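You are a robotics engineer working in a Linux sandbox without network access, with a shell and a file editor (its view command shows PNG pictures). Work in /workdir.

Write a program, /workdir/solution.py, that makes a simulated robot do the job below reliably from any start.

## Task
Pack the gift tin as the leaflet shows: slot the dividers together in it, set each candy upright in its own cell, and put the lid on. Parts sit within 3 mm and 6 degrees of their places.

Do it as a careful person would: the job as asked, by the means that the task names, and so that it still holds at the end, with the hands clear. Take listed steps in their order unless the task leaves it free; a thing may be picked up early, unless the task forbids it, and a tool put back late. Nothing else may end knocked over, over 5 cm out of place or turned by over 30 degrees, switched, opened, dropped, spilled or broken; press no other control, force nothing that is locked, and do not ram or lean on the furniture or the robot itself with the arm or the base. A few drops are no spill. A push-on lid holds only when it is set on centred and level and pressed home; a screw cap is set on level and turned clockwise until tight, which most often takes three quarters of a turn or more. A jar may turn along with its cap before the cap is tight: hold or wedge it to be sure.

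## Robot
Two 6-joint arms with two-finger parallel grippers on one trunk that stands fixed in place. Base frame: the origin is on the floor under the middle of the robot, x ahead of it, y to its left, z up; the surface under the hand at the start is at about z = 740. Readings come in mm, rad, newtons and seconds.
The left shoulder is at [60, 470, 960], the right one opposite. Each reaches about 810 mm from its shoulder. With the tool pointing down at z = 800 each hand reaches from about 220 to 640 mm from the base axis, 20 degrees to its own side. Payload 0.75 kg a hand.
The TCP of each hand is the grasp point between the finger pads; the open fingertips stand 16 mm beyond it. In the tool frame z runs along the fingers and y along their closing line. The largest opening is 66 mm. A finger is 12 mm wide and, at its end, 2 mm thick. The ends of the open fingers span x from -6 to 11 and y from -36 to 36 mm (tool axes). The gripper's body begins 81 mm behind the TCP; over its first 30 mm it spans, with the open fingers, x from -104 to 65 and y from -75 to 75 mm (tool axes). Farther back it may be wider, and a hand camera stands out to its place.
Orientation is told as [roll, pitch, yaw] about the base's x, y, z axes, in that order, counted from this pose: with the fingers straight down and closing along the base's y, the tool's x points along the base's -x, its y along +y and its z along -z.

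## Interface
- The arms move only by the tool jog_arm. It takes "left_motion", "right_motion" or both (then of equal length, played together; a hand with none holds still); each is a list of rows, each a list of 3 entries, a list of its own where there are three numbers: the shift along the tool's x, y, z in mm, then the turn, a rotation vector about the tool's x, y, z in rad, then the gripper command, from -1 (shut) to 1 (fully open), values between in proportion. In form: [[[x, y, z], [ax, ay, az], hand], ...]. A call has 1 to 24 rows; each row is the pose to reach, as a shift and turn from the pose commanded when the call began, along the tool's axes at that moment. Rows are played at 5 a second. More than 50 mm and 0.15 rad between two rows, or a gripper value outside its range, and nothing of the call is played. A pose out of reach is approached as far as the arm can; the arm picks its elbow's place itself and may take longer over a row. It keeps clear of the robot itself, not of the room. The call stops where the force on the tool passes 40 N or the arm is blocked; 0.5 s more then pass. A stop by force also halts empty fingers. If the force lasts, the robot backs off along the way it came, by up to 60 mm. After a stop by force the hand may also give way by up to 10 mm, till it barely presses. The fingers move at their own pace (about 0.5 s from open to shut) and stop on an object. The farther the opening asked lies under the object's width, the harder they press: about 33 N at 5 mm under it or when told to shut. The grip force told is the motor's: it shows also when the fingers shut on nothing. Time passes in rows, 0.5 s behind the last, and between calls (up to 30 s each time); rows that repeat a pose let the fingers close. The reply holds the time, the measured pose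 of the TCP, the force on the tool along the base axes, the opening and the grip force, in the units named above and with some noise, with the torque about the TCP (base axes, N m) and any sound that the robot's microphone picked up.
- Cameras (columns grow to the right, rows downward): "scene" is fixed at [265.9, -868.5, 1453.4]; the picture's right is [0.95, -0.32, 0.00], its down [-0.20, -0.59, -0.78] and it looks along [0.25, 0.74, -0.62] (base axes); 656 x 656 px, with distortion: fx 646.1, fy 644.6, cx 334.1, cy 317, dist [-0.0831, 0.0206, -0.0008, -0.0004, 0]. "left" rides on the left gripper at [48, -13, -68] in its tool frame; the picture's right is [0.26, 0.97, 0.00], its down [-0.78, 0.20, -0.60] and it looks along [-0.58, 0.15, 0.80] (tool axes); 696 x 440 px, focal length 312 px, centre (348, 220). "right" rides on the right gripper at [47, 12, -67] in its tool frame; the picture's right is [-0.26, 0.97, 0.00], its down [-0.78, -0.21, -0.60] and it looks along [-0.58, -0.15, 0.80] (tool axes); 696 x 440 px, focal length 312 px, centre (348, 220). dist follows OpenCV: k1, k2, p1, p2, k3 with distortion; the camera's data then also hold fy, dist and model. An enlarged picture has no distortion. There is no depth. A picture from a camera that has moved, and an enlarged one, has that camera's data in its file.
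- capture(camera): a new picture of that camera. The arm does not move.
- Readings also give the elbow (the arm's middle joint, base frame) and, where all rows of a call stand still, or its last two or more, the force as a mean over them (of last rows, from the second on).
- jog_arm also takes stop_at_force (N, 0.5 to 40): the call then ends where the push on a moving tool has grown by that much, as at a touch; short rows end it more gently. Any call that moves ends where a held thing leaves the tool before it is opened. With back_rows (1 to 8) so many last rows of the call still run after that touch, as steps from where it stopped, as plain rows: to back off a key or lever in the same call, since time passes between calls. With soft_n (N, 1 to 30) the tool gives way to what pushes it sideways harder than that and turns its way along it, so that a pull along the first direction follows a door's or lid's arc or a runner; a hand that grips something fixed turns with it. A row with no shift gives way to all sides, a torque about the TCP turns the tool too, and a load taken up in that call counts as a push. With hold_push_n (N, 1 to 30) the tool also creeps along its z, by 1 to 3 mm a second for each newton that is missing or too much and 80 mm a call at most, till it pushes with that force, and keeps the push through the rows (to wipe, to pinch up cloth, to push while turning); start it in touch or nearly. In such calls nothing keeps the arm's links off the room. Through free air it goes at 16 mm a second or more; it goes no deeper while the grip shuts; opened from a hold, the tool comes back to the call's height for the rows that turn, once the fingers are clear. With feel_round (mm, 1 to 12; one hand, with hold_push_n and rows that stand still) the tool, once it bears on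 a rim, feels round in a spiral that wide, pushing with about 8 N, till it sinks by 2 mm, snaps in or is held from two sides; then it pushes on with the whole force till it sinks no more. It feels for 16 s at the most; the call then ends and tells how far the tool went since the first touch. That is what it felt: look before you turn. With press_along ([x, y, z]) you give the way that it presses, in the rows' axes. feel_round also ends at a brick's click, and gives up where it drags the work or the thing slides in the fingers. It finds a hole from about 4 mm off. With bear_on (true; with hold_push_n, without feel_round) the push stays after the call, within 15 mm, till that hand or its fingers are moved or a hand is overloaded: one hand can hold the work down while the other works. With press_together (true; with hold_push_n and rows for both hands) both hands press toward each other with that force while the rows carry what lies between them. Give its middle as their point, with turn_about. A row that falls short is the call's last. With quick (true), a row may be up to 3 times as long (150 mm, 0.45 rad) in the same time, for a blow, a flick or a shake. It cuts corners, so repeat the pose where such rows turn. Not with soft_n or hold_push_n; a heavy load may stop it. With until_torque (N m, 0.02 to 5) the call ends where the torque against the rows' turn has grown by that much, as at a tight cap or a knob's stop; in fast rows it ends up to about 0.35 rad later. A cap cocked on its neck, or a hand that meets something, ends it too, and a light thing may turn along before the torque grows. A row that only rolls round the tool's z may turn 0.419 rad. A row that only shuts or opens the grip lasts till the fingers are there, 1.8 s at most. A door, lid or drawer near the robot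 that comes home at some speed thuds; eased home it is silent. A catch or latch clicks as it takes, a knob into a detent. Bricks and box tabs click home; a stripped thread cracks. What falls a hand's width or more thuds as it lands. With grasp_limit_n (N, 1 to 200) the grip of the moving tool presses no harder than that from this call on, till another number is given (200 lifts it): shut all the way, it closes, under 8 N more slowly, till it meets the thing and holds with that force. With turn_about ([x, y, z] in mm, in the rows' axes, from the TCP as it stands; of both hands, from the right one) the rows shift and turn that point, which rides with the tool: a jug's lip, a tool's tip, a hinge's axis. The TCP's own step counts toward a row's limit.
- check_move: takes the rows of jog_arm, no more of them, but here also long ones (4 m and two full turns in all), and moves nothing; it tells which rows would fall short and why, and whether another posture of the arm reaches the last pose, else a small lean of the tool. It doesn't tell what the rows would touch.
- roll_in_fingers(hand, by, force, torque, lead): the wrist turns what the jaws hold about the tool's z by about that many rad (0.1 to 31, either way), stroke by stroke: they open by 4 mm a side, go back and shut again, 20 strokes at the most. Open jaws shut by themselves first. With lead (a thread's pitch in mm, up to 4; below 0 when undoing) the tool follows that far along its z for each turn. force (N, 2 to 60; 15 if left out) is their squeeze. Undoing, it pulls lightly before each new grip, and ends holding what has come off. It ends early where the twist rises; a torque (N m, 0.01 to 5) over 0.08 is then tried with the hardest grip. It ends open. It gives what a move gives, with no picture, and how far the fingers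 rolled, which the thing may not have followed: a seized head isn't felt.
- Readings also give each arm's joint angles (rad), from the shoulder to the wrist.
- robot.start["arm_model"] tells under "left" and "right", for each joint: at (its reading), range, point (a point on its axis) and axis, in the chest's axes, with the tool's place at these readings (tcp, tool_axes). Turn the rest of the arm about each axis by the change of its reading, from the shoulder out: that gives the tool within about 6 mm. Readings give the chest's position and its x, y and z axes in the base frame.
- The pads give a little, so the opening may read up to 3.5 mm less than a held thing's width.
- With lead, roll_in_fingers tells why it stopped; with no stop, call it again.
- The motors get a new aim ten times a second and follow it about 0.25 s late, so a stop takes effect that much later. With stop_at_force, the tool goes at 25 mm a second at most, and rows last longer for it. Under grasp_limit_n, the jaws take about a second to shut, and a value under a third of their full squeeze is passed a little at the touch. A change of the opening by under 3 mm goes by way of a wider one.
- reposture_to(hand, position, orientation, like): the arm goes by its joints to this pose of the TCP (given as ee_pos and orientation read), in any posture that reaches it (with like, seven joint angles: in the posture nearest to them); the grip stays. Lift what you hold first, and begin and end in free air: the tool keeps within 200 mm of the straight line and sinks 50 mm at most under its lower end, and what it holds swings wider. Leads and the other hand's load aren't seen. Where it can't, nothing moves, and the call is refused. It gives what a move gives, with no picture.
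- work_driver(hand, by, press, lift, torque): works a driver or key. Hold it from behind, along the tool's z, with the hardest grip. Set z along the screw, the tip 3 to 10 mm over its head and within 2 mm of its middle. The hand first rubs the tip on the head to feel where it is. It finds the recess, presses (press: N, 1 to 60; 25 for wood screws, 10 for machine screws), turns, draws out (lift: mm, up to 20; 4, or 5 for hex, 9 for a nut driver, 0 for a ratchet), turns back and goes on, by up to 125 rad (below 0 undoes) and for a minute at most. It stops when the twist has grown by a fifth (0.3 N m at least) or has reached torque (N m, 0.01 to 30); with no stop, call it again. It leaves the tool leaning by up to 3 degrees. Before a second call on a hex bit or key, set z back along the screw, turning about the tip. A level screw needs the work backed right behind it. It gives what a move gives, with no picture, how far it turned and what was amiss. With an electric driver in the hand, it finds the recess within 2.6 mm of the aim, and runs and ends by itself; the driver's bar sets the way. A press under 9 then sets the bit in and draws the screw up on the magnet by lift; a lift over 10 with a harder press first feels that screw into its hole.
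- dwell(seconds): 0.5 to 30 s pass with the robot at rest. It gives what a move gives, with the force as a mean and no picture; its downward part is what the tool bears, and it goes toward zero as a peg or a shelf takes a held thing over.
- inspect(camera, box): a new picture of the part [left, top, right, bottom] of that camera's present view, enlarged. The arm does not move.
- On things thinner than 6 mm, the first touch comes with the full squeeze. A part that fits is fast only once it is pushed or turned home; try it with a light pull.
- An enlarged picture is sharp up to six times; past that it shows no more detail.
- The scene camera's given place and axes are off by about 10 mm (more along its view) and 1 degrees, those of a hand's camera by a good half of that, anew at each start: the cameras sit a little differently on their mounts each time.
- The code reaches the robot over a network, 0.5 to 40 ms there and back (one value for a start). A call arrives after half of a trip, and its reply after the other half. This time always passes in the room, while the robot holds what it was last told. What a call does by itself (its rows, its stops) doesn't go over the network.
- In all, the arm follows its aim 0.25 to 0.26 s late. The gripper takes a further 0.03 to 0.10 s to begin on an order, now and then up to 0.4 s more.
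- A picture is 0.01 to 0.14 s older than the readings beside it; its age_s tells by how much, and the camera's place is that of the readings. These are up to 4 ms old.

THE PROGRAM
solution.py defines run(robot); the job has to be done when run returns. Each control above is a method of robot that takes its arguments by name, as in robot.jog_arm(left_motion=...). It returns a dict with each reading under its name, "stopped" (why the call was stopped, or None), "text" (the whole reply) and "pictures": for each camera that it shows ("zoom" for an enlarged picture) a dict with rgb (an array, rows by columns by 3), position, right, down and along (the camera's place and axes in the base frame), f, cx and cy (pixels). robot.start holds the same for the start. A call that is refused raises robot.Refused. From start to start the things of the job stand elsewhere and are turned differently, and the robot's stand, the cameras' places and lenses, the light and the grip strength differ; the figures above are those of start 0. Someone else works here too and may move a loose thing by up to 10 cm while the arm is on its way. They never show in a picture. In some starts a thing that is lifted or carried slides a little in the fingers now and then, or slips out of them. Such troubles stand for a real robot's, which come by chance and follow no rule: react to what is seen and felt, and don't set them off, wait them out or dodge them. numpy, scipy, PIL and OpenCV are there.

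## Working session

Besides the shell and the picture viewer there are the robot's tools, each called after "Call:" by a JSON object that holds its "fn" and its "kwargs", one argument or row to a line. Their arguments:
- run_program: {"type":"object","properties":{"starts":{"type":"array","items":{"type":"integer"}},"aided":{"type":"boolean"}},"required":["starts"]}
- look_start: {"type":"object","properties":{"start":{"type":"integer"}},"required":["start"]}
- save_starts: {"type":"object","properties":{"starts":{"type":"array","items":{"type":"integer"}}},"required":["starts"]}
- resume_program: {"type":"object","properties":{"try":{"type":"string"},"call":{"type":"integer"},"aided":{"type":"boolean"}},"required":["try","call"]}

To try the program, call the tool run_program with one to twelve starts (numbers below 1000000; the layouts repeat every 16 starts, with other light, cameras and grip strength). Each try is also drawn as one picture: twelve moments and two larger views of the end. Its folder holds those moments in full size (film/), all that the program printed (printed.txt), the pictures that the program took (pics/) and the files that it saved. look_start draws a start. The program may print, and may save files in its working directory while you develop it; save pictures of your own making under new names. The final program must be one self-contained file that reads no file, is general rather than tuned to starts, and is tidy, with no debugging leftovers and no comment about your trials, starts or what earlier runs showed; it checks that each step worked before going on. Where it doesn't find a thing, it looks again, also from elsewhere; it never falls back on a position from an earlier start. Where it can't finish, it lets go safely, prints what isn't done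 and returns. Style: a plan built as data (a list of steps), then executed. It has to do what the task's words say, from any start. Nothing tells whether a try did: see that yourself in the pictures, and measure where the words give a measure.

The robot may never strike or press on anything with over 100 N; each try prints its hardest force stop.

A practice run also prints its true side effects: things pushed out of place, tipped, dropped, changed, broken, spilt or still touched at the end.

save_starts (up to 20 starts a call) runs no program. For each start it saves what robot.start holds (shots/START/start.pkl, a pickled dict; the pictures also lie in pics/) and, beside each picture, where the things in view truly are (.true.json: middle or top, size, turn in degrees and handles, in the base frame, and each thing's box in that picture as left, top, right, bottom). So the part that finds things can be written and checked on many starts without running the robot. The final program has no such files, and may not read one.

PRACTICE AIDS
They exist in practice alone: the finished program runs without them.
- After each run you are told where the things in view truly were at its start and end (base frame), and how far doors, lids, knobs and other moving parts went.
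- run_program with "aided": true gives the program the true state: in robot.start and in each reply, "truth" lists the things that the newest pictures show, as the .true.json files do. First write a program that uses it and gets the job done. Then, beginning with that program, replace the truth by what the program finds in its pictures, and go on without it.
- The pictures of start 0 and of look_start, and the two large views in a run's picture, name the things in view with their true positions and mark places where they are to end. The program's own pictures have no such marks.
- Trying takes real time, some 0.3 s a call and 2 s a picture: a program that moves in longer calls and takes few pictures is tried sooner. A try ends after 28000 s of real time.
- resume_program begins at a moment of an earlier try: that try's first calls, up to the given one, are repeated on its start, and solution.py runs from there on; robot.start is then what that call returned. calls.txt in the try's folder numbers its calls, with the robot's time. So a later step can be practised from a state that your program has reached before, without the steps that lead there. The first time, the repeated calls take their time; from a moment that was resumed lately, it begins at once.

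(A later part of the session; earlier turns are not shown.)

```bash
cd /workdir && ls && wc -l src/*.py && cat build.py && cat dev_run.py
```

```text
__pycache__
build.py
clean.py
data
dbg.py
dev.py
dev_run.py
ds.py
fits.py
kin0.py
lib0.py
notes.sh
pics
place.py
replay.py
runs
shots
solution.py
src
src_bak_0100
src_bak_0230
start0
sub.py
tmp
tools.py
vis0.py
  125 src/p1_geometry.py
  296 src/p2_arm.py
  254 src/p3_vision.py
  208 src/p4_parts.py
   81 src/p5_calibration.py
  172 src/p6_world.py
  113 src/p6z_planner.py
  304 src/p7_job.py
  292 src/p8_job.py
 1845 total
import sys,glob,os
os.chdir('/workdir')
src=''.join(open(f).read() for f in sorted(glob.glob('src/p*.py')))
open('clean.py','w').write(src.rstrip()+'\n')
tail=''.join(open(f).read()+'\n' for f in sys.argv[1:])
open('solution.py','w').write(src.rstrip()+'\n'+('\n\n'+tail if tail else ''))
# ---- development hooks
import pickle as _pk, io as _io, base64 as _b64, zlib as _zl
_LOGS=[]
def LOG(*a):
    _LOGS.append(' '.join([f'[{REC.n}]']+[str(round(x,2) if isinstance(x,float) else x) for x in a]))
def SETTLE(w,e,f=''): _LOGS.append(f'[{REC.n}] ~{w} {e*(1,1,1,57,57,57)} {f}')
def FIT(w,s,g): LOG('   fit',w,s.matched,round(s.share,2),twist(inv(g)@s.pose)*(1,1,1,57,57,57))
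def truth_report(P,kind=''):
    T=REC.truth or []
    tin=[t for t in T if t['name']=='gift tin']
    if not tin or P.tin is None: return
    F=flat(*tin[0]['centre'][:2],TABLE,tin[0]['yaw']*DEG); out=[]
    if (inv(F)@P.tin.pose)[0,0]<0: F=F@HALF_TURN
    for t in T:
        p=apply(inv(F),t['centre'])
        if t is not tin[0] and abs(p[0])<95 and abs(p[1])<90 and kind in t['name']:
            c=np.array(CELL)/(2 if 'divider' in t['name'] else 1); k=np.round(p[:2]/c); e=p[:2]-k*c
            out.append('%s%s(%.1f %.1f z%.0f y%.0f t%.0f)'%(t['name'].split()[-1 if 'pecan' in t['name'] else 0][:4],k.astype(int),*e,p[2],(t['yaw']-tin[0]['yaw']+45)%180-45,t.get('tilt',0)))
    LOG('TRUE',*out)
def HOOK(what,P,t=None):
    if what=='packed': truth_report(P,t.part.kind)
def ENDS(P,w):
    h=P.held; a=h.arm; half=DIVIDER_LENGTH[h.part.kind]/2
    e=twist(inv(h.goal)@a.tool@inv(h.grip)); LOG('  ',w,'ends %.1f %.1f along %.1f z %.1f F %.1f'%(e[1]+half*e[5],e[1]-half*e[5],e[0],e[2]+TIN_FLOOR,a.load))
class _P(_pk.Pickler):
    def persistent_id(s,o):
        if o is REC: return 'REC'
        n=getattr(o,'__name__',None)
        if isinstance(n,str) and callable(o) and globals().get(n) is o and getattr(o,'__module__',None)==Part.__module__: return n
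class _U(_pk.Unpickler):
    def persistent_load(s,n): return globals()[n]
def save_state(P,i):
    st={k:v for k,v in REC.start.items() if k!='pictures'}
    st['pictures']={k:{**p,'rgb':np.zeros(p['rgb'].shape,np.uint8)} for k,p in REC.start['pictures'].items()}
    b=_io.BytesIO(); _P(b).dump((P,i,st,REC.n))
    if type(REC.r).__name__!='Fake': open(f'state_{i:02d}_{REC.n}.txt','w').write(_b64.b64encode(_zl.compress(b.getvalue())).decode())
def run(robot):
    first=0; fails=0
    if STATE: P,first,REC.start,REC.n=_U(_io.BytesIO(_zl.decompress(_b64.b64decode(STATE)))).load()
    else: P=Packer(robot)
    try:
        for i,(action,*arguments) in enumerate(PLAN):
            if i<first or i not in STEPS: continue
            LOG('==',action,*arguments); save_state(P,i)
            while True:
                try: getattr(P,action)(*arguments); break
                except Trouble as t:
                    LOG('TROUBLE!',t); fails+=1
                    if fails>FAILS: raise
                    P.recover()
    finally:
        truth_report(P)
        open('notes.txt','w').write('\n'.join(_LOGS)+'\n')
STEPS=range(99); FAILS=1; STATE=None
def LIDLOG(P,w):
    h=P.held; LOG('   lid',w,twist(inv(h.goal)@h.arm.tool@inv(h.grip))*(1,1,1,57,57,57),h.arm.load); truth_report(P,'lid')
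FAILS=2
def STOCK(P): LOG('   stock',*[f'{p.kind[:4]}{p.pose[:2,3].round().astype(int)}' for p in P.loose(*CANDIES)],'MISCOUNT'*P.miscounted())
FAILS=3
```

```bash
cd /workdir && cat src/p1*.py src/p2*.py
```

```text
"""Pack the gift tin: slot the dividers, set the nine candies, press the lid on.

The joint readings of these arms are some degrees off, so each arm first calibrates itself from
pictures of the tin.  Every part is then measured again just before it is gripped, in the hand
and after it is set down.  Lengths are in mm and angles in rad; a pose is a 4 x 4 matrix.
"""
import copy
import functools
import itertools
import math
from dataclasses import dataclass, field

import cv2
import numpy as np
from numpy.linalg import inv, norm

DEG = math.pi / 180
TABLE = 740.0
HALF_TURN = np.diag([-1.0, -1.0, 1.0, 1.0])


class Trouble(Exception):
    """An action did not come out as planned."""


class TinMissing(Trouble):
    """The tin is not where it was last seen."""


# ---------------------------------------------------------------------------------- geometry

def rotv(vector):
    return cv2.Rodrigues(np.asarray(vector, float))[0]


def spin(axis, angle):
    """Rotation about one of the coordinate axes."""
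    i, j = (axis + 1) % 3, (axis + 2) % 3
    R = np.eye(3)
    R[i, i] = R[j, j] = math.cos(angle)
    R[j, i] = math.sin(angle)
    R[i, j] = -R[j, i]
    return R


def frame(position=(0, 0, 0), rotation=None):
    T = np.eye(4)
    T[:3, 3] = position
    if rotation is not None:
        T[:3, :3] = rotation
    return T


def flat(x, y, z, yaw=0.0):
    return frame((x, y, z), spin(2, yaw))


def nudge(motion):
    """Pose from a shift and a rotation vector; twist is its inverse."""
    return frame(motion[:3], rotv(motion[3:]))


def twist(T):
    return np.r_[T[:3, 3], cv2.Rodrigues(T[:3, :3])[0].ravel()]


def gap(A, B):
    """Shift and turn that lead from B to A, along the base axes."""
    return twist(frame(A[:3, 3] - B[:3, 3], A[:3, :3] @ B[:3, :3].T))


def blend(A, B, share):
    step = gap(B, A) * share
    return frame(A[:3, 3] + step[:3], rotv(step[3:]) @ A[:3, :3])


def apply(T, points):
    return np.asarray(points, float) @ T[:3, :3].T + T[:3, 3]


def unit(vectors):
    return vectors / (norm(vectors, axis=-1, keepdims=True) + 1e-12)


def yaw_of(T):
    return math.atan2(T[1, 0], T[0, 0])


def tilt_of(T):
    return math.acos(min(1.0, T[2, 2]))


def levelled(T, z=None):
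    return flat(T[0, 3], T[1, 3], T[2, 3] if z is None else z, yaw_of(T))


def raised(T, height):
    return frame((0, 0, height)) @ T


def apart(A, B):
    """Horizontal distance of two poses."""
    return norm(A[:2, 3] - B[:2, 3])


def outside(a, b):
    """Signed distance from the corner of the region where both a and b are negative."""
    return np.hypot(np.maximum(a, 0), np.maximum(b, 0)) + np.minimum(np.maximum(a, b), 0)


def corners(xs, ys, zs):
    return np.array(list(itertools.product(xs, ys, zs)), float)


def pointing_down(yaw, lean=0.0, sway=0.0):
    """Tool axes: fingers down and leaning towards the heading yaw, the camera behind them."""
    return spin(2, yaw) @ spin(1, -lean) @ spin(0, sway) @ np.diag([-1.0, 1.0, -1.0])


def slopes(function, x, steps):
    """Value and Jacobian of a function by forward differences."""
    value = function(x)
    return value, np.column_stack([(function(x + d) - value) / d.sum() for d in np.diag(steps)])


# -------------------------------------------------------------------------------------- arms

UPPER_ARM, ELBOW_OFFSET, FOREARM, HAND = 300.0, 60.0, 300.0, 200.5
FLANGE = np.array([[0, 0, 1.0], [0, 1, 0], [-1, 0, 0]])
JOINT_LOW = np.array([-2.9, -0.9, 0.42, -1.45, 0.1, -2.93])
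JOINT_HIGH = np.array([2.9, 1.21, 2.75, 1.45, 2.1, 2.93])
FULL_OPENING = 66.0
TIP = 17.5      # how far the fingertips stand beyond the tool point
BEAM = (200.0, 845.0)       # front and top of the beam that carries both arms

# Calibration: joint offsets, sag of shoulder and elbow, base shift, link lengths, camera mount.
CALIBRATION_SPREAD = np.r_[[2.5 * DEG] * 6, [0.5 * DEG] * 2, [4.0] * 3, [1.5] * 2,
                           [8.0] * 3, [0.7 * DEG] * 3]
POSE_STEPS = np.array([0.01] * 3 + [1e-4] * 3)

# Cross-sections of a finger: tool z, least and greatest x, inner and outer face from the pad.
FINGER = np.array([[TIP, -4.5, 5.7, 0, 2], [-10, -14.5, 11.5, 0, 14.2], [-35, -23.5, 17, 3, 22],
                   [-45, -30, 25, 4, 29], [-62, -30, 25, 4, 29]])


def finger_points(opening, sign, levels):
    x0, x1, y0, y1 = (np.interp(-levels, -FINGER[:, 0], FINGER[:, k]) for k in range(1, 5))
    return np.vstack([np.column_stack([x, sign * (opening / 2 + y), levels])
                      for x in (x0, (x0 + x1) / 2, x1) for y in (y0, y1)])


@functools.cache
def hand_points(opening):
    """Points on the fingers, the camera and the gripper's body, in the tool frame."""
    levels = np.r_[np.arange(TIP, -22, -2.5), -28, -35, -45, -62]
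    return np.vstack([finger_points(opening, 1, levels), finger_points(opening, -1, levels),
                      [(x, y, z) for x, z in ((40, -66), (58, -58), (72, -76)) for y in (-27, 0, 27)],
                      corners(np.linspace(-104, 65, 6), np.linspace(-75, 75, 5), (-81, -150))])


def forward(q, stretch=(0, 0)):
    """Tool pose relative to the shoulder."""
    R = spin(2, q[0]) @ spin(1, q[1])
    elbow = R @ (ELBOW_OFFSET, 0, UPPER_ARM + stretch[0])
    R = R @ spin(1, q[2] - math.pi / 2)
    wrist = elbow + R[:, 0] * (FOREARM + stretch[1])
    R = R @ spin(0, q[3]) @ spin(1, q[4]) @ spin(0, q[5]) @ FLANGE
    return frame(wrist + R[:, 2] * HAND, R)


def inverse(T, stretch=(0, 0)):
    """Joint angles, elbow up, for a tool pose relative to the shoulder; stretched if too far."""
    x, y, z = T[:3, 3] - HAND * T[:3, 2]
    upper, fore = math.hypot(ELBOW_OFFSET, UPPER_ARM + stretch[0]), FOREARM + stretch[1]
    crook = math.atan2(ELBOW_OFFSET, UPPER_ARM + stretch[0])
    span = min(max(math.sqrt(x * x + y * y + z * z), 50), upper + fore - 1e-6)
    waist = math.atan2(y, x)
    shoulder = (math.atan2(math.hypot(x, y), z) - crook
                - math.acos((upper ** 2 + span ** 2 - fore ** 2) / (2 * upper * span)))
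    elbow = crook + math.pi - math.acos((upper ** 2 + fore ** 2 - span ** 2) / (2 * upper * fore))
    M = (spin(2, waist) @ spin(1, shoulder + elbow - math.pi / 2)).T @ T[:3, :3] @ FLANGE.T
    return np.array([waist, shoulder, elbow, math.atan2(M[1, 0], -M[2, 0]),
                     math.acos(min(1.0, M[0, 0])), math.atan2(M[0, 1], M[0, 2])])


def deflection(q, calibration):
    """How far the joints truly stand from their readings."""
    elbow, wrist = math.sin(q[1] + 0.2), math.sin(q[1] + q[2])
    sag = calibration[6:8] * (elbow + 0.6 * wrist, wrist)
    return calibration[:6] + (0, sag[0], sag[1], 0, 0, 0)


def lag(q, sense):
    """How far the joints trail their command, by their weight and by friction in this sense."""
    reach = norm(apply(forward(q), (0, 0, -HAND))[:2]) / 100
    sag, friction = np.array([[0, -5.7 - 4 * reach, -5.5, 0, 0, 0], [2, 4 + 3 * reach, 4, 1.5, 1.5, 2]])
    return (sag + sense * friction) / 1000


class Arm:
    """One arm: its calibrated kinematics, its motions and its camera."""

    def __init__(self, robot, side):
        start = robot.start
        self.robot, self.side = robot, side
        shoulder = np.add(start['arm_model'][side]['point'][1], np.round(start['chest position']))
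        self.base = frame(shoulder)
        self.calibration = np.zeros(len(CALIBRATION_SPREAD))
        self.opening = FULL_OPENING
        self.sense, self.free_pushes = 1, []    # of the elbow, and force readings, on the way down
        self.read(start)
        self.command = forward(self.q)      # in the robot's own terms, relative to the shoulder
        self.mount = inv(self.base @ forward(self.q)) @ camera_pose(start['pictures'][side])

    def read(self, reply):
        roll, pitch, yaw = reply[self.side + '_orientation']
        axes = spin(2, yaw) @ spin(1, pitch) @ spin(0, roll) @ pointing_down(0)
        self.q = inverse(inv(self.base) @ frame(reply[self.side + '_ee_pos'], axes))
        self.width, self.push = reply[self.side + '_gripper_width'], reply[self.side + '_wrist_force'][2]

    # kinematics

    def tool_at(self, q, calibration=None):
        c = self.calibration if calibration is None else calibration
        return frame(c[8:11]) @ self.base @ forward(q + deflection(q, c), c[11:13])

    def camera_mount(self, calibration=None):
        return self.mount @ nudge((self.calibration if calibration is None else calibration)[13:])

    def camera_at(self, q, calibration=None):
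        return self.tool_at(q, calibration) @ self.camera_mount(calibration)

    @property
    def tool(self):
        return self.tool_at(self.q)

    def joints(self, T):
        """The readings at which the tool truly has this pose."""
        c = self.calibration
        q = true = inverse(frame(-c[8:11] - self.base[:3, 3]) @ T, c[11:13])
        for _ in range(2):
            q = true - deflection(q, c)
        return q

    def slack(self, T):
        """Distance of a pose from the joints' limits and the beam; below zero if out of reach."""
        q = self.joints(T)
        slack = min((q - JOINT_LOW).min(), (JOINT_HIGH - q).min())
        if slack > 0 and T[0, 3] < BEAM[0] + 200:
            x, _, z = apply(self.base @ forward(q), hand_points(FULL_OPENING)).T
            slack = min(slack, (outside(x - BEAM[0] + 50, z - BEAM[1] + 45).min() - 55) / 100)
        return slack

    def bearing(self, point):
        return math.atan2(point[1] - self.base[1, 3], point[0] - self.base[0, 3])

    # motions

    def play(self, commands, **options):
        """Send commanded poses as rows, at the present opening."""
        poses = [self.command]
        for T in commands:
            last, step = poses[-1], gap(T, poses[-1])
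            count = math.ceil(max(norm(step[:3]) / 48, norm(step[3:]) / 0.145, 0.5))
            poses += [blend(last, T, k / count) for k in range(1, count + 1)]
        grip = 2 * self.opening / FULL_OPENING - 1
        for k in range(0, len(poses) - 1, 24):
            steps = [twist(inv(poses[k]) @ T).tolist() for T in poses[k + 1:k + 25]]
            rows = [[step[:3], step[3:], grip] for step in steps]
            reply = self.robot.jog_arm(**{self.side + '_motion': rows}, **options)
            self.read(reply)
            if reply['stopped'] or 'out of reach' in reply['text']:
                self.command = forward(self.q)
                raise Trouble(f'the {self.side} arm stopped: {reply["stopped"] or "out of reach"}')
        self.command = commands[-1]

    def anchor(self):
        """Replace the unknown command that holds the arm at the start by a known one."""
        position = (self.base @ forward(self.q))[:3, 3] + (0, 0, 15)
        self.read(self.robot.reposture_to(hand=self.side, position=position.tolist(), orientation=[0, 0, 0],
                                          like=list(self.robot.start[self.side + '_joint angles'])))
        self.command = inv(self.base) @ frame(position, pointing_down(0))

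    def follow(self, path):
        """Go through joint positions, leading each joint by its lag."""
        sense, commands = np.zeros(6), []
        for last, q in zip([self.q] + path, path):
            sense = np.where(abs(q - last) > 0.0005, np.sign(q - last), sense)
            commands.append(forward(q + lag(q, sense)))
        self.play(commands + commands[-1:])

    def through(self, poses, step=32.0):
        """Move the tool along straight lines from pose to pose, by at most step mm a row."""
        path = []
        for start, end in zip([self.tool] + poses, poses):
            way = gap(end, start)
            count = math.ceil(max(norm(way[:3]) / step, norm(way[3:]) / 0.13, 0.5))
            path += [self.joints(blend(start, end, k / count)) for k in range(1, count + 1)]
        self.follow([np.clip(q, JOINT_LOW, JOINT_HIGH) for q in path])

    def aim(self, T, tolerance):
        """Come down on a pose, each joint from the same side, till the axes are within tolerance."""
        target = T
        for _ in range(8):
            q = self.joints(target)
            above = self.joints(raised(target, 8)) + np.array([1, -1, 0, 1, 0, 1]) * 0.008
            self.follow([above, above, (above + q) / 2, q])
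            error = gap(T, self.tool)
            SETTLE('aim', error)
            if norm(error[3:] * (0.6, 0.6, 1)) < tolerance and norm(error[:3]) < 4:
                return
            target = frame(target[:3, 3] + 0.6 * error[:3], rotv(0.6 * error[3:]) @ target[:3, :3])

    def shift(self, way, rolls=(0, 0), **options):
        """Shift the command by a vector and roll it to these angles; other turns unsettle the arm."""
        step = forward(self.joints(frame(way) @ self.tool))[:3, 3] - forward(self.q)[:3, 3]
        self.play([frame(step) @ self.command @ flat(0, 0, 0, roll * DEG) for roll in rolls], **options)

    def arc(self, T):
        """How far the tool goes outwards for each mm that it sinks while the elbow keeps still."""
        wrist = apply(inv(self.base) @ T, (0, 0, -HAND))
        return wrist[2] / norm(wrist[:2])

    def poise(self, T, height, tolerance):
        """Stand over a pose, ready to glide down on it, a little to the side that glide corrects."""
        above = raised(T, height)
        self.sense, self.free_pushes = (1 if self.arc(above) > 0 else -1), []
        outward = spin(2, self.bearing(T[:3, 3]))[:, 0]
        self.aim(frame(self.sense * outward) @ above, tolerance)

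    def glide(self, T, force=3.0, stage=6.0):
        """Sink to a position in short stages, each of which makes up for the drift of the last.

        No stage turns the elbow back, for its friction would throw the tool off.  Tells whether
        the tool got there; if it meets something, it bears on it with about this force.
        """
        axes, shortfall = spin(2, self.bearing(T[:3, 3])), 0
        while shortfall < 2 * force:
            height, error = self.tool[2, 3], (T[:3, 3] - self.tool[:3, 3]) @ axes
            SETTLE('glide', gap(T, self.tool), self.push)
            if error[2] > -0.8:
                return True
            drop = 1.5 if shortfall > 0.5 or self.load > 1.5 else np.clip(-0.4 * error[2], 2, stage)
            out, across = np.clip(0.6 * error[:2] * (abs(error[:2]) > 0.25), -1.5, 1.5)
            arc = self.arc(self.tool)
            self.shift(axes @ (np.clip(out, *sorted((arc * drop, (arc - 0.25 * self.sense) * drop))), across, -drop))
            shortfall = max(0, shortfall + 0.7 * drop - (height - self.tool[2, 3]))
            if len(self.free_pushes) < 3:
                self.free_pushes.append(self.push)
            elif self.load > force:
                break
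        SETTLE('touch', gap(T, self.tool), self.push)
        return False

    def trim(self, T, tolerance=0.6, onward=True):
        """Bring the tool straight over a pose by the wrist, which sticks less than the shoulder.

        The shoulder is eased meanwhile; it is loaded again if the tool is to go onward.
        """
        axes = spin(2, self.bearing(T[:3, 3]))
        slack = np.array([0, 0.008, 0, 0, 0, 0])
        for k in range(7):
            error = gap(T, self.tool)
            SETTLE('trim', error)
            if k == 6 or (norm(error[:2]) < tolerance and abs(error[5]) < tolerance / 100):
                break
            if k == 0:
                self.play([forward(inverse(self.command) - slack)] * 2)
                error = gap(T, self.tool)
            out, across, _ = 0.8 * error[:3] @ axes
            wrist = apply(self.command, (0, 0, -HAND))
            swing = frame(wrist + across * axes[:, 1], rotv(-axes[:, 1] * out / HAND)) @ frame(-wrist)
            self.play([swing @ self.command @ flat(0, 0, 0, 0.8 * error[5] * self.tool[2, 2])] * 2)
        if k and onward:
            self.play([forward(inverse(self.command) + slack)] * 2)
            SETTLE('trimmed', gap(T, self.tool))

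    @property
    def load(self):
        """The force with which the sinking tool bears on something."""
        return self.push - np.median(self.free_pushes or [self.push])

    def rise(self, height):
        """Go straight up, taking up the joints' friction first."""
        self.through([raised(self.tool, 1.5), raised(self.tool, 4), raised(self.tool, height)], 10)

    def set_opening(self, opening, **options):
        self.opening = opening
        self.play([self.command] * 2, **options)

    # camera

    def view(self, picture, tool, width):
        """The view that a picture gives from a tool pose, with the fingers masked out."""
        view = View(picture, tool @ self.camera_mount(), self.q)
        for sign, k in itertools.product((1, -1), range(len(FINGER) - 1)):
            levels = np.linspace(FINGER[k, 0], FINGER[k + 1, 0], 5)
            view.hide(apply(tool, finger_points(width, sign, levels)), margin=1.5)
        return view

    def sees(self, poses, points):
        """For each tool pose, the shares of these points that are in the picture and in clear view."""
        view, shares = self.view(self.robot.start['pictures'][self.side], np.eye(4), self.opening or self.width), []
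        for T in poses:
            eye, pixels = (T @ view.pose)[:3, 3], view.pixels(apply(inv(T), points))
            sinking = (eye[2] - points[:, 2]) / np.maximum(points[:, 0] - eye[0], 1)
            inside = (abs(pixels - view.centre) < 0.89 * view.centre).all(1)
            inside &= (eye[0] > BEAM[0]) | (eye[2] - sinking * (BEAM[0] - eye[0]) > BEAM[1] + 10)
            shares.append((inside.mean(), (inside & view.shows(pixels[None])[0]).mean()))
        return np.reshape(shares, (-1, 2)).T

    def look(self, around=None):
        """Take a picture, enlarged round the given points if there are any."""
        if around is None:
            picture = self.robot.capture(camera=self.side)['pictures'][self.side]
        else:
            box = zoom_box(self.robot.start['pictures'][self.side], apply(inv(self.camera_at(self.q)), around))
            picture = self.robot.inspect(camera=self.side, box=box)['pictures']['zoom']
        return self.view(picture, self.tool, self.width)
```

```bash
cd /workdir && cat src/p3*.py src/p4*.py
```

```text
# ------------------------------------------------------------------------------------ vision

def camera_pose(picture):
    u, _, vt = np.linalg.svd(np.column_stack([picture[k] for k in ('right', 'down', 'along')]))
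    return frame(picture['position'], u @ vt)


def zoom_box(picture, points):
    """Part of a camera's view, of the same shape, that holds these points of its own frame."""
    size = np.array(picture['rgb'].shape[1::-1], float)
    pixels = picture['f'] * points[:, :2] / np.maximum(points[:, 2:], 1)
    pixels = np.clip(pixels + (picture['cx'], picture['cy']), 0, size)
    extent = size * np.clip((np.ptp(pixels, axis=0) / size).max(), 0.2, 1)
    low = np.clip((pixels.min(0) + pixels.max(0) - extent) / 2, 0, size - extent)
    return [int(v) for v in np.r_[low, low + extent]]


def redness(rgb):
    return (rgb[..., 0] - 2 * rgb[..., 1] + rgb[..., 2]) / (rgb.sum(-1) + 30)


def warmth(rgb):
    return (rgb[..., 0] - 1.2 * rgb[..., 1]) / 255


def crimson(rgb):
    return np.minimum(redness(rgb), 0.25) + np.clip(warmth(rgb), 0, 0.25)


def yellowness(rgb):
    return (rgb[..., 1] - rgb[..., 2]) / (rgb.sum(-1) + 30)


def vividness(rgb):
    return np.maximum(rgb[..., 0] - rgb[..., 1], rgb[..., 1] - rgb[..., 2]) / 255


def darkness(rgb):
    return -np.log(rgb.sum(-1) + 40)


def ramp(values, low, high):
    """-1 at low, 1 at high."""
    return np.clip(2 * (values - low) / (high - low) - 1, -1, 1)


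class View:
    """A picture, the true pose of its camera and a mask of what is not hidden in it."""

    def __init__(self, picture, pose, joints):
        self.rgb = picture['rgb']
        self.pose, self.joints, self.f = pose, joints, float(picture['f'])
        self.centre = np.array([picture['cx'], picture['cy']]) - 0.5
        self.clear = np.pad(np.ones(np.subtract(self.rgb.shape[:2], 4), np.uint8), 2)

    def depth(self, points):
        return (points - self.pose[:3, 3]) @ self.pose[:3, 2]

    def pixels(self, points):
        local = (points - self.pose[:3, 3]) @ self.pose[:3, :3]
        return self.centre + self.f * local[..., :2] / np.maximum(local[..., 2:], 1)

    def colour(self, pixels):
        return cv2.remap(self.rgb.astype(np.float32), pixels.astype(np.float32), None, cv2.INTER_LINEAR,
                         borderMode=cv2.BORDER_REPLICATE)

    def shows(self, pixels):
        return cv2.remap(self.clear, pixels.astype(np.float32), None, cv2.INTER_NEAREST) > 0

    def hide(self, points, margin):
        """Mask out the convex body that these points span."""
        points = points[self.depth(points) > 3]
        if len(points) > 2:
            pad = margin * self.f / self.depth(points).max()
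            pixels = self.pixels(points)[:, None] + pad * corners((-1, 1), (-1, 1), [0])[:, :2]
            hull = cv2.convexHull(np.clip(pixels, -2e4, 2e4).reshape(-1, 2).astype(np.int32))
            cv2.fillConvexPoly(self.clear, hull, 0)

    def unmasked(self):
        view = copy.copy(self)
        view.clear = np.pad(np.ones(np.subtract(self.rgb.shape[:2], 4), np.uint8), 2)
        return view

    def without(self, parts, whole=False):
        """The same view with these parts masked out; if whole, with their hollows too."""
        view = copy.copy(self)
        view.clear = self.clear.copy()
        for part in parts:
            for piece in [part.hull()] if whole else part.opaque():
                view.hide(apply(part.pose, piece), margin=1.5 if part.packed else 6)
        return view

    def from_above(self, area, z, pitch):
        """The level plane at height z as a map (rows along y), and where it is in sight."""
        x, y = np.meshgrid(*(np.arange(low, high, pitch) for low, high in area))
        pixels = self.pixels(np.dstack([x, y, np.full_like(x, z, float)]))
        return self.colour(pixels), self.shows(pixels)


def search(views, pattern, area, yaws, pitch):
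    """Best pose of a pattern on an area of the table, and its score from -1 to 1.

    A pattern is a list of (height, feature, points, weight): at that height the feature,
    a function of the colour, is expected at these points.
    """
    half = math.ceil(max(norm(points, axis=1).max() for _, _, points, _ in pattern) / pitch)
    wide = [(low - half * pitch, high + half * pitch) for low, high in area]
    maps = {}
    for z, feature in {layer[:2] for layer in pattern}:
        planes = [view.from_above(wide, z, pitch) for view in views]
        total = sum(feature(rgb) * seen for rgb, seen in planes)
        count = sum(seen for _, seen in planes)
        mean = np.where(count > 0, total / np.maximum(count, 1), total.sum() / max(1, count.sum()))
        maps[z, feature] = cv2.GaussianBlur(mean.astype(np.float32), (0, 0), 0.7)
    found = []
    for yaw in yaws:
        kernels = {key: np.zeros((2 * half + 1,) * 2, np.float32) for key in maps}
        for z, feature, points, weight in pattern:
            cells = np.round(points @ spin(2, yaw)[:2, :2].T / pitch).astype(int) + half
            np.add.at(kernels[z, feature], (cells[:, 1], cells[:, 0]), weight / len(cells))
        score = sum(cv2.matchTemplate(maps[key], kernels[key], cv2.TM_CCORR) for key in maps)
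        _, top, _, (i, j) = cv2.minMaxLoc(score)
        found.append((top, area[0][0] + i * pitch, area[1][0] + j * pitch, yaw))
    top, x, y, yaw = max(found)
    return flat(x, y, TABLE, yaw), top / sum(abs(weight) for *_, weight in pattern)


def seek(view, pixels, normals, spans, feature, contrast):
    """Offset along each normal, within its span, at which the feature falls, and whether it does."""
    reach = math.ceil(spans.max())
    t = np.arange(-reach - 3, reach + 3.01, 0.5)
    path = pixels[:, None] + t[None, :, None] * normals[:, None]
    beside = normals[:, None, ::-1] * (1, -1)
    profile = sum(view.colour(path + k * beside) for k in (-1, 0, 1)) / 3
    values, rows = feature(profile), np.arange(len(pixels))
    away = abs(t[6:-6]) / spans[:, None]
    fall = (values[:, 3:-9] - values[:, 9:-3]) * (away <= 1)
    pick = (np.minimum(fall, 3 * contrast) * (1 - 0.5 * away ** 2) + 0.05 * fall).argmax(1)
    window = rows[:, None], pick[:, None] + np.arange(1, 12)
    found = (fall[rows, pick] > contrast) & view.shows(path)[window].all(1)
    near = profile[window]
    level = np.einsum('nkc,nc->nk', near, near[:, 2] - near[:, 8])
    slope = level[:, :-2] - level[:, 2:]
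    peak = slope[:, 1:-1].argmax(1) + 1
    a, b, c = (slope[rows, peak + k] for k in (-1, 0, 1))
    fine = np.clip(0.5 * (a - c) / np.minimum(a - 2 * b + c, -1e-6), -1, 1)
    return t[6:-6][pick] + 0.5 * (peak - 4 + fine), found


def strokes(segments, spacing=4.0):
    """Points, tangents and outward directions along (start, end, outward) segments."""
    rows = []
    for start, end, outward in segments:
        along = np.subtract(end, start)
        for share in np.linspace(0, 1, max(3, int(norm(along) / spacing))):
            rows.append((start + share * along, unit(along), outward))
    return np.array(rows, float).transpose(1, 0, 2)


@dataclass
class Fit:
    pose: np.ndarray
    information: np.ndarray     # about shifts and turns along the pose's own axes
    matched: int                # points of the outline that lie on an edge in the picture
    in_sight: int

    @property
    def share(self):
        return self.matched / max(1, self.in_sight)


def fit(views, guess, outline, spread, reaches):
    """Move a body until its outline lies on the edges in the pictures.

    outline(view, pose) gives points, tangents and outward directions in the body's frame, the
    feature that falls across them and its least step.  spread is the uncertainty of the guess;
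    reaches tell how far, in mm, edges are sought in each round.
    """
    pose, prior = guess, np.diag(1 / np.square(spread))
    for reach in reaches:
        marks = []
        for view in views:
            (points, tangents, outward), feature, contrast = outline(view, pose)
            if len(points) == 0:
                return Fit(pose, np.zeros((6, 6)), 0, 0)
            pixels = view.pixels(apply(pose, points))
            normals = unit(view.pixels(apply(pose, points + tangents)) - pixels)[:, ::-1] * (1, -1)
            side = ((view.pixels(apply(pose, points + outward)) - pixels) * normals).sum(1)
            normals *= np.sign(side)[:, None]
            shown = view.shows(pixels[None])[0]
            spans = np.clip(reach * view.f / np.maximum(view.depth(apply(pose, points)), 1), 2, 60)
            offsets, found = seek(view, pixels, normals, spans, feature, contrast)
            marks.append((view, points, pixels + offsets[:, None] * normals, normals, found, shown, spans / 4))
        found, in_sight, slack = (np.concatenate([m[k] for m in marks]) for k in (4, 5, 6))

        def misses(motion):
            moved = pose @ nudge(motion)
            return np.concatenate([((view.pixels(apply(moved, points)) - edges) * normals).sum(1)
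                                   for view, points, edges, normals, *_ in marks])

        for _ in range(4):
            miss, J = slopes(misses, np.zeros(6), POSE_STEPS)
            weights = found / (1 + (miss / slack) ** 2) ** 2 / (4 * slack) ** 2
            information = J.T @ (J * weights[:, None])
            pull = J.T @ (weights * miss) + prior @ twist(inv(guess) @ pose)
            pose = pose @ nudge(-np.linalg.solve(information + prior, pull))
    matched = int((found & (abs(miss) < 2 * slack)).sum())
    return Fit(pose, information, matched, int(in_sight.sum()))


def likeliest(views, poses, shifts, outline, count=1):
    """Those of the shifted poses at which the outline best parts its inside from its outside."""
    scores = np.zeros((len(poses), len(shifts)))
    for (k, pose), view in itertools.product(enumerate(poses), views):
        (points, _, outward), feature, contrast = outline(view, pose)
        if len(points):
            inner, outer = (view.pixels(apply(pose, shifts[:, None] + points + side * outward))
                            for side in (-1.2, 1.2))
            step = feature(view.colour(inner)) - feature(view.colour(outer))
            scores[k] += (np.clip(step / contrast, -3, 3) * view.shows(inner) * view.shows(outer)).sum(1)
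    ranking = np.argsort(-scores.ravel())[:count]
    return [poses[k // len(shifts)] @ frame(shifts[k % len(shifts)]) for k in ranking]


def best(fits):
    return max(fits, key=lambda result: result.matched)


def spread_of(shift, height, tilt, turn):
    return np.array([shift, shift, height, tilt * DEG, tilt * DEG, turn * DEG])


def around(T, reach):
    return [(T[k, 3] - reach, T[k, 3] + reach) for k in (0, 1)]


def ring(half_x, half_y):
    """Points round a rectangle."""
    t = np.linspace(-1, 1, 60)
    return np.vstack([np.column_stack(np.broadcast_arrays(*pair)) for s in (-1, 1)
                      for pair in ((t * half_x, s * half_y), (s * half_x, t * half_y))])


def walls():
    """For each side of a rectangular body: its axis, and a function for an edge along it."""
    for axis, sign in itertools.product((0, 1), (1, -1)):
        def edge(offset, z, half_length, outward, axis=axis, sign=sign):
            order = [axis, 1 - axis, 2]
            return (np.array([sign * offset, -half_length, z])[order],
                    np.array([sign * offset, half_length, z])[order],
                    np.array([sign * outward, 0, 0])[order])
        yield axis, sign, edge


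# ------------------------------------------------------------------------- shapes of the parts

# Each part's frame lies in the middle of its underside, with x along its length.
TIN, TIN_HEIGHT, TIN_WALL, TIN_FLOOR, GUIDE_HEIGHT = (91.0, 83.0), 42.0, 3.0, 3.0, 19.5
LID, LID_HEIGHT, LID_WINDOW, LID_SEAT = (94.6, 86.6), 13.2, (81.8, 73.8), 31.0
KNOB_RADIUS, KNOB_NECK, KNOB_TOP = 13.0, 7.9, 38.0
CELL = (176 / 3, 160 / 3)
DIVIDER_LENGTH, DIVIDER_HEIGHT, DIVIDER_CHAMFER = {'long divider': 174.0, 'short divider': 158.0}, 20.0, 2.5
RACK, RACK_HEIGHT, RACK_FLOOR = (95.0, 75.0), 14.0, 6.0
RACK_SLOTS = [('long divider', -60), ('short divider', -20), ('long divider', 20), ('short divider', 60)]
TRAY, TRAY_HEIGHT, TRAY_FLOOR = 117.5, 9.0, 4.0
CANDIES = {'praline': 4, 'chocolate': 2, 'divinity': 2, 'truffle': 1}
CANDY_RADIUS, CANDY_HEIGHT, CUP_HEIGHT, CUP_MOUTH = 17.5, 29.5, 18.0, 16.0
PECAN, TRUFFLE = ((12.7, 7.8, 4.1), 1.84), ((15.3, 15.3, 14.2), 2)     # half axes, roundness
TIN_TOP = np.vstack([corners(*[(-side, 0, side) for side in TIN], [TIN_HEIGHT]),
                     corners(*[(-side, 0, side) for side in CELL], [CANDY_HEIGHT])])
WORK_AREA, CANDY_AREA = ((230, 800), (-600, 500)), ((210, 800), (-650, 430))


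def is_red(rgb):
    return ramp(redness(rgb), 0.04, 0.16)


def is_pale(rgb):
    return ramp(yellowness(rgb), 0.12, 0.0)


def is_golden(rgb):
    return ramp(yellowness(rgb), 0.0, 0.25)


def divider_pattern(kind, y=0):
    sign, half = 1 if kind == 'short divider' else -1, DIVIDER_LENGTH[kind] / 2 - 2
    along, beyond = np.linspace(-half, half, 170), np.r_[-half - 12:-half - 3, half + 4:half + 13]
    z = TABLE + RACK_FLOOR + DIVIDER_HEIGHT
    return [(z, is_golden, corners(along, (y - 0.6, y + 0.6), [0])[:, :2], sign),
            (z, is_golden, corners(along, (y - 4, y + 4), [0])[:, :2], -0.9 * sign),
            (z, is_golden, corners(beyond, [y], [0])[:, :2], -0.1 * sign)]


TIN_PATTERN = [(TABLE + 8, is_red, ring(89.5, 81.5), 1), (TABLE + 37, is_red, ring(89.5, 81.5), 1),
               (TABLE + 23, is_pale, np.vstack([ring(15, 15), ring(35, 30)]), 0.7)]
LID_PATTERN = [(TABLE + LID_HEIGHT, is_red, ring(88, 80), 1),
               (TABLE + LID_HEIGHT, is_red, np.vstack([ring(72, 64), ring(112, 104)]), -1)]
TRAY_PATTERN = [(TABLE + 7, is_pale, ring(113, 113), 1), (TABLE + 7, is_pale, ring(126, 126), -1)]
LEAFLET_PATTERN = [(TABLE, is_pale, corners((6, 14), np.arange(-200, 201, 4), [0])[:, :2], 1),
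                   (TABLE, is_pale, corners((-6, -14), np.arange(-200, 201, 4), [0])[:, :2], -1)]
SEARCHES = {'lid': (LID_PATTERN, WORK_AREA, np.arange(0, 180, 4) * DEG, 4),
            'tray': (TRAY_PATTERN, WORK_AREA, np.arange(0, 90, 3) * DEG, 4),
            'leaflet': (LEAFLET_PATTERN, ((600, 850), (-400, 300)), np.arange(-20, 21, 2) * DEG, 4)}
FOOTING = {'leaflet': frame(rotation=spin(1, 27 * DEG)) @ frame((50, 0, 0))}     # it leans back


def tin_outline(view, pose, inside=None):
    """Edges of the red walls, at the rim and on the white floor; inside masks the tin's contents."""
    eye, segments = (inv(pose) @ view.pose)[:3, 3], []
    for axis, sign, edge in walls():
        outer, length = TIN[axis], TIN[1 - axis] - 10
        from_outside = math.atan2(sign * eye[axis] - outer + 1, eye[2] - TIN_HEIGHT) / DEG
        segments += [edge(outer, TIN_HEIGHT, length, 1)] * (from_outside < 15)
        segments += [edge(outer - 1.9, TIN_HEIGHT, length, -1)] * (from_outside > -22)
        segments += [edge(outer - 2.9, TIN_FLOOR + 0.7, length, -1)] * (from_outside < -8)
    marks = strokes(segments)
    on_rim = marks[0, :, 2] > TIN_HEIGHT / 2
    at_rim = marks[0] + (eye - marks[0]) * (TIN_HEIGHT - marks[0, :, 2:]) / (eye[2] - marks[0, :, 2:])
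    in_sight = (abs(at_rim[:, :2]) < np.subtract(TIN, 4)).all(1)
    if inside:
        in_sight &= inside.shows(inside.pixels(apply(pose, marks[0]))[None])[0]
    return marks[:, on_rim | in_sight], redness, 0.05


def fit_fingers(view, tool, width):
    """Where the tool is in its own camera's picture, from the edges of the dark fingers."""
    edges = [((6.1, 3.0, TIP - 2.3), (11.5, 14.2, TIP - 28.6), (1, 0.3, 0)),
             ((3.7, 0.05, TIP), (-2.6, 0, TIP - 0.2), (0, -1, 0.3)),
             ((-5.3, 0.3, TIP - 3.4), (-23.5, 5.4, TIP - 53.6), (-1, -1, 0))]
    shift = np.array([[0, width / 2, 0], [0, width / 2, 0], [0, 0, 0]])
    marks = strokes([(edge + shift) * (1, sign, 1) for edge in edges for sign in (1, -1)], 1.5)
    view = view.unmasked()

    def outline(*_):
        return marks, darkness, 0.4

    guesses = likeliest([view], [tool], corners(*[np.arange(-20, 21, 2.0)] * 3), outline, 3)
    return best(fit([view], guess, outline, spread_of(6, 6, 1, 1), (3, 2, 1, 0.6)) for guess in guesses)


def lid_outline(view, pose):
    """Edges of the red frame, round the outside and along the window, and the foot of the knob."""
    eye, segments = (inv(pose) @ view.pose)[:3, 3], []
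    for axis, sign, edge in walls():
        near = sign * eye[axis] > LID[axis]
        segments += [edge(LID[axis], 0 if near else LID_HEIGHT - 0.2, LID[1 - axis] - 12, 1),
                     edge(LID_WINDOW[axis], LID_HEIGHT, LID_WINDOW[1 - axis] - 7, -1)]
    spokes = np.array([spin(2, math.atan2(eye[1], eye[0]) + angle * DEG)[:, 0] for angle in range(-60, 61, 10)])
    foot = [KNOB_NECK * spokes + (0, 0, LID_HEIGHT - 0.3), np.cross((0, 0, 1), spokes), spokes]
    return np.concatenate([strokes(segments), foot], 1), vividness, 0.1


def fit_lid(view, guess, reach):
    """A lid that lies level within reach mm of the guess."""
    steps = np.arange(-reach, reach + 0.1, 2)
    turns = [guess @ flat(0, 0, 0, yaw * DEG) for yaw in np.arange(-6, 6.1, 1.5)]
    rough = likeliest([view], turns, corners(steps, steps, [0]), lid_outline)
    return fit([view], rough[0], lid_outline, spread_of(4, 3, 1, 2), (8, 5, 3, 2, 1))


def divider_outline(kind, tips=False):
    """The top edge of a divider, which is brighter and whiter or more golden than all round it.

    With tips, only its last stretch at either end, and the lack of it just beyond.
    """
    half, sign = DIVIDER_LENGTH[kind] / 2, 1 if kind == 'short divider' else -1
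    top, tip = DIVIDER_HEIGHT, DIVIDER_HEIGHT - DIVIDER_CHAMFER
    sides = [((8 - half, y, top), (half - 8, y, top), (0, y, 0)) for y in (1, -1)]
    ends = [((x * half, -0.3, tip), (x * half, 0.3, tip), (x, 0, 0)) for x in (1, -1)]
    marks = np.concatenate([strokes(sides), strokes(ends, 0.1)], 1)
    if tips:
        marks = strokes([((x * (half + 0.5 * way), y, tip), (x * (half + 12 * way), y, tip), (0, -way * y, 0))
                         for x, y, way in corners(*[(1, -1)] * 3)], 1)

    def feature(rgb):
        return np.log(rgb[..., 1] + 20) + 3 * sign * (yellowness(rgb) - np.minimum(redness(rgb), 0.05))

    return lambda *_: (marks, feature, 0.08)


def fit_divider(views, guess, kind, across, height):
    """The line of a divider whose place is known to within so many mm across it and in height."""
    steps, outline = np.arange(-across, across + 0.1), divider_outline(kind)
    turns = [guess @ flat(0, 0, 0, yaw * DEG) for yaw in steps / 2]
    rough = likeliest(views, turns, corners([0], steps, [0]), outline)
    return fit(views, rough[0], outline, spread_of(3, height, 0.1, 2) * (0.01, 1, 1, 1, 1, 1), (3, 2, 1.2, 0.8))


def fit_loose_divider(view, guess, kind):
    """A divider in the rack: first its line, then both ends, whatever its apparent length."""
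    pose = fit_divider([view], guess, kind, 12, 0.5).pose
    sight = (inv(pose) @ view.pose)[:3, 3] - (0, 0, DIVIDER_HEIGHT)
    shifts = np.array([(along, 0, 0) + up * sight / sight[2] for along in range(-20, 21) for up in range(-7, 8)])
    rough = likeliest([view], [pose], shifts, divider_outline(kind, tips=True))
    seen = fit([view], rough[0], divider_outline(kind), spread_of(2, 3, 0.1, 2), (2, 1.2, 0.8))
    seen.pose = seen.pose @ frame((guess[2, 3] - seen.pose[2, 3]) * sight / sight[2])
    return seen


def candy_outline(kind):
    """Silhouette of the pecan on a candy, or of as much of the truffle as its cup shows."""
    axes, power = TRUFFLE if kind == 'truffle' else PECAN
    middle = np.array([0, 0, CANDY_HEIGHT - axes[2]])
    feature, contrast = {'truffle': (crimson, 0.1), 'chocolate': (warmth, 0.02)}.get(kind, (redness, 0.035))

    def outline(view, pose):
        eye = (inv(pose) @ view.pose)[:3, 3]
        sight = unit(eye - middle)
        across, angles = unit(np.cross(sight, (1, 0.01, 0))), np.arange(0, 360, 6)[:, None] * DEG
        normals = np.cos(angles) * across + np.sin(angles) * np.cross(sight, across)
        spokes = normals * axes / norm(normals * axes, power, axis=1, keepdims=True)
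        points = middle + axes * np.sign(spokes) * abs(spokes) ** (power - 1)
        at_rim = points + (eye - points) * (CUP_HEIGHT - points[:, 2:]) / (eye[2] - points[:, 2:])
        beyond = norm(at_rim[:, :2], axis=1) / CUP_MOUTH
        hidden = (points[:, 2] < CUP_HEIGHT) & (beyond > 1)
        at_rim[:, :2] /= beyond[:, None]
        points[hidden] = at_rim[hidden]
        return np.array([points, np.cross(sight, normals), normals]), feature, contrast
    return outline


def candy_kind(view, pose):
    """The sort of a candy, by the colour of its top and of the side of its dome that faces the camera."""
    eye = (inv(pose) @ view.pose)[:3, 3]
    spokes = np.array([spin(2, math.atan2(eye[1], eye[0]) + angle * DEG)[:, 0] for angle in range(-70, 71, 10)])
    top, dome = (np.median(view.colour(view.pixels(apply(pose, spots))[None])[0], 0) for spots in
                 (corners((-6, -3, 0, 3, 6), (-3, 3), [28]), 13 * spokes + (0, 0, 21)))
    if redness(top) > 0.25:
        return 'truffle'
    if dome.sum() < 0.9 * top.sum():
        return 'chocolate'
    return 'praline' if yellowness(dome) > 0.1 else 'divinity'


def fit_candy(views, guess, kind, reach, turn):
    """A candy that stands within reach mm and turn degrees of the guess."""
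    steps, outline = np.arange(-reach, reach + 0.1, 1.5), candy_outline(kind)
    turns = [0] if kind == 'truffle' else np.arange(-turn, turn + 1, 15) * DEG
    rough = likeliest(views, [guess @ flat(0, 0, 0, yaw) for yaw in turns], corners(steps, steps, [0]), outline)
    return fit(views, rough[0], outline, spread_of(3, 0.1, 0.1, 15), (3, 2.2, 2.2) if kind == 'truffle' else (2.5, 1.5, 1))


def identify(view, guess, reach):
    """The sort of the candy that stands within reach mm of the guess, and its fit."""
    fits = {kind: fit_candy([view], guess, kind, reach, 90) for kind in ('praline', 'chocolate', 'truffle')}
    kind = candy_kind(view, best(fits.values()).pose)
    return kind, fits.get(kind, fits['praline'])


def red_spots(view, area):
    """Places of red or pecan-brown spots, the size of a candy's top."""
    pitch = 1.5
    rgb, seen = view.from_above(area, TABLE + 27, pitch)
    red = np.minimum(redness(rgb), 0.25)
    core = cv2.GaussianBlur(red, (0, 0), 3.5 / pitch)
    halo = cv2.circle(np.zeros((33, 33), np.uint8), (16, 16), 15, 1, 2)
    contrast = (core - cv2.dilate(core * seen, halo)) * cv2.erode(seen.astype(np.uint8), np.ones((15, 15)))
    peaks = (contrast > 0.045) & (contrast == cv2.dilate(contrast, np.ones((21, 21))))
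    return [(area[0][0] + i * pitch, area[1][0] + j * pitch) for j, i in np.argwhere(peaks)]
```

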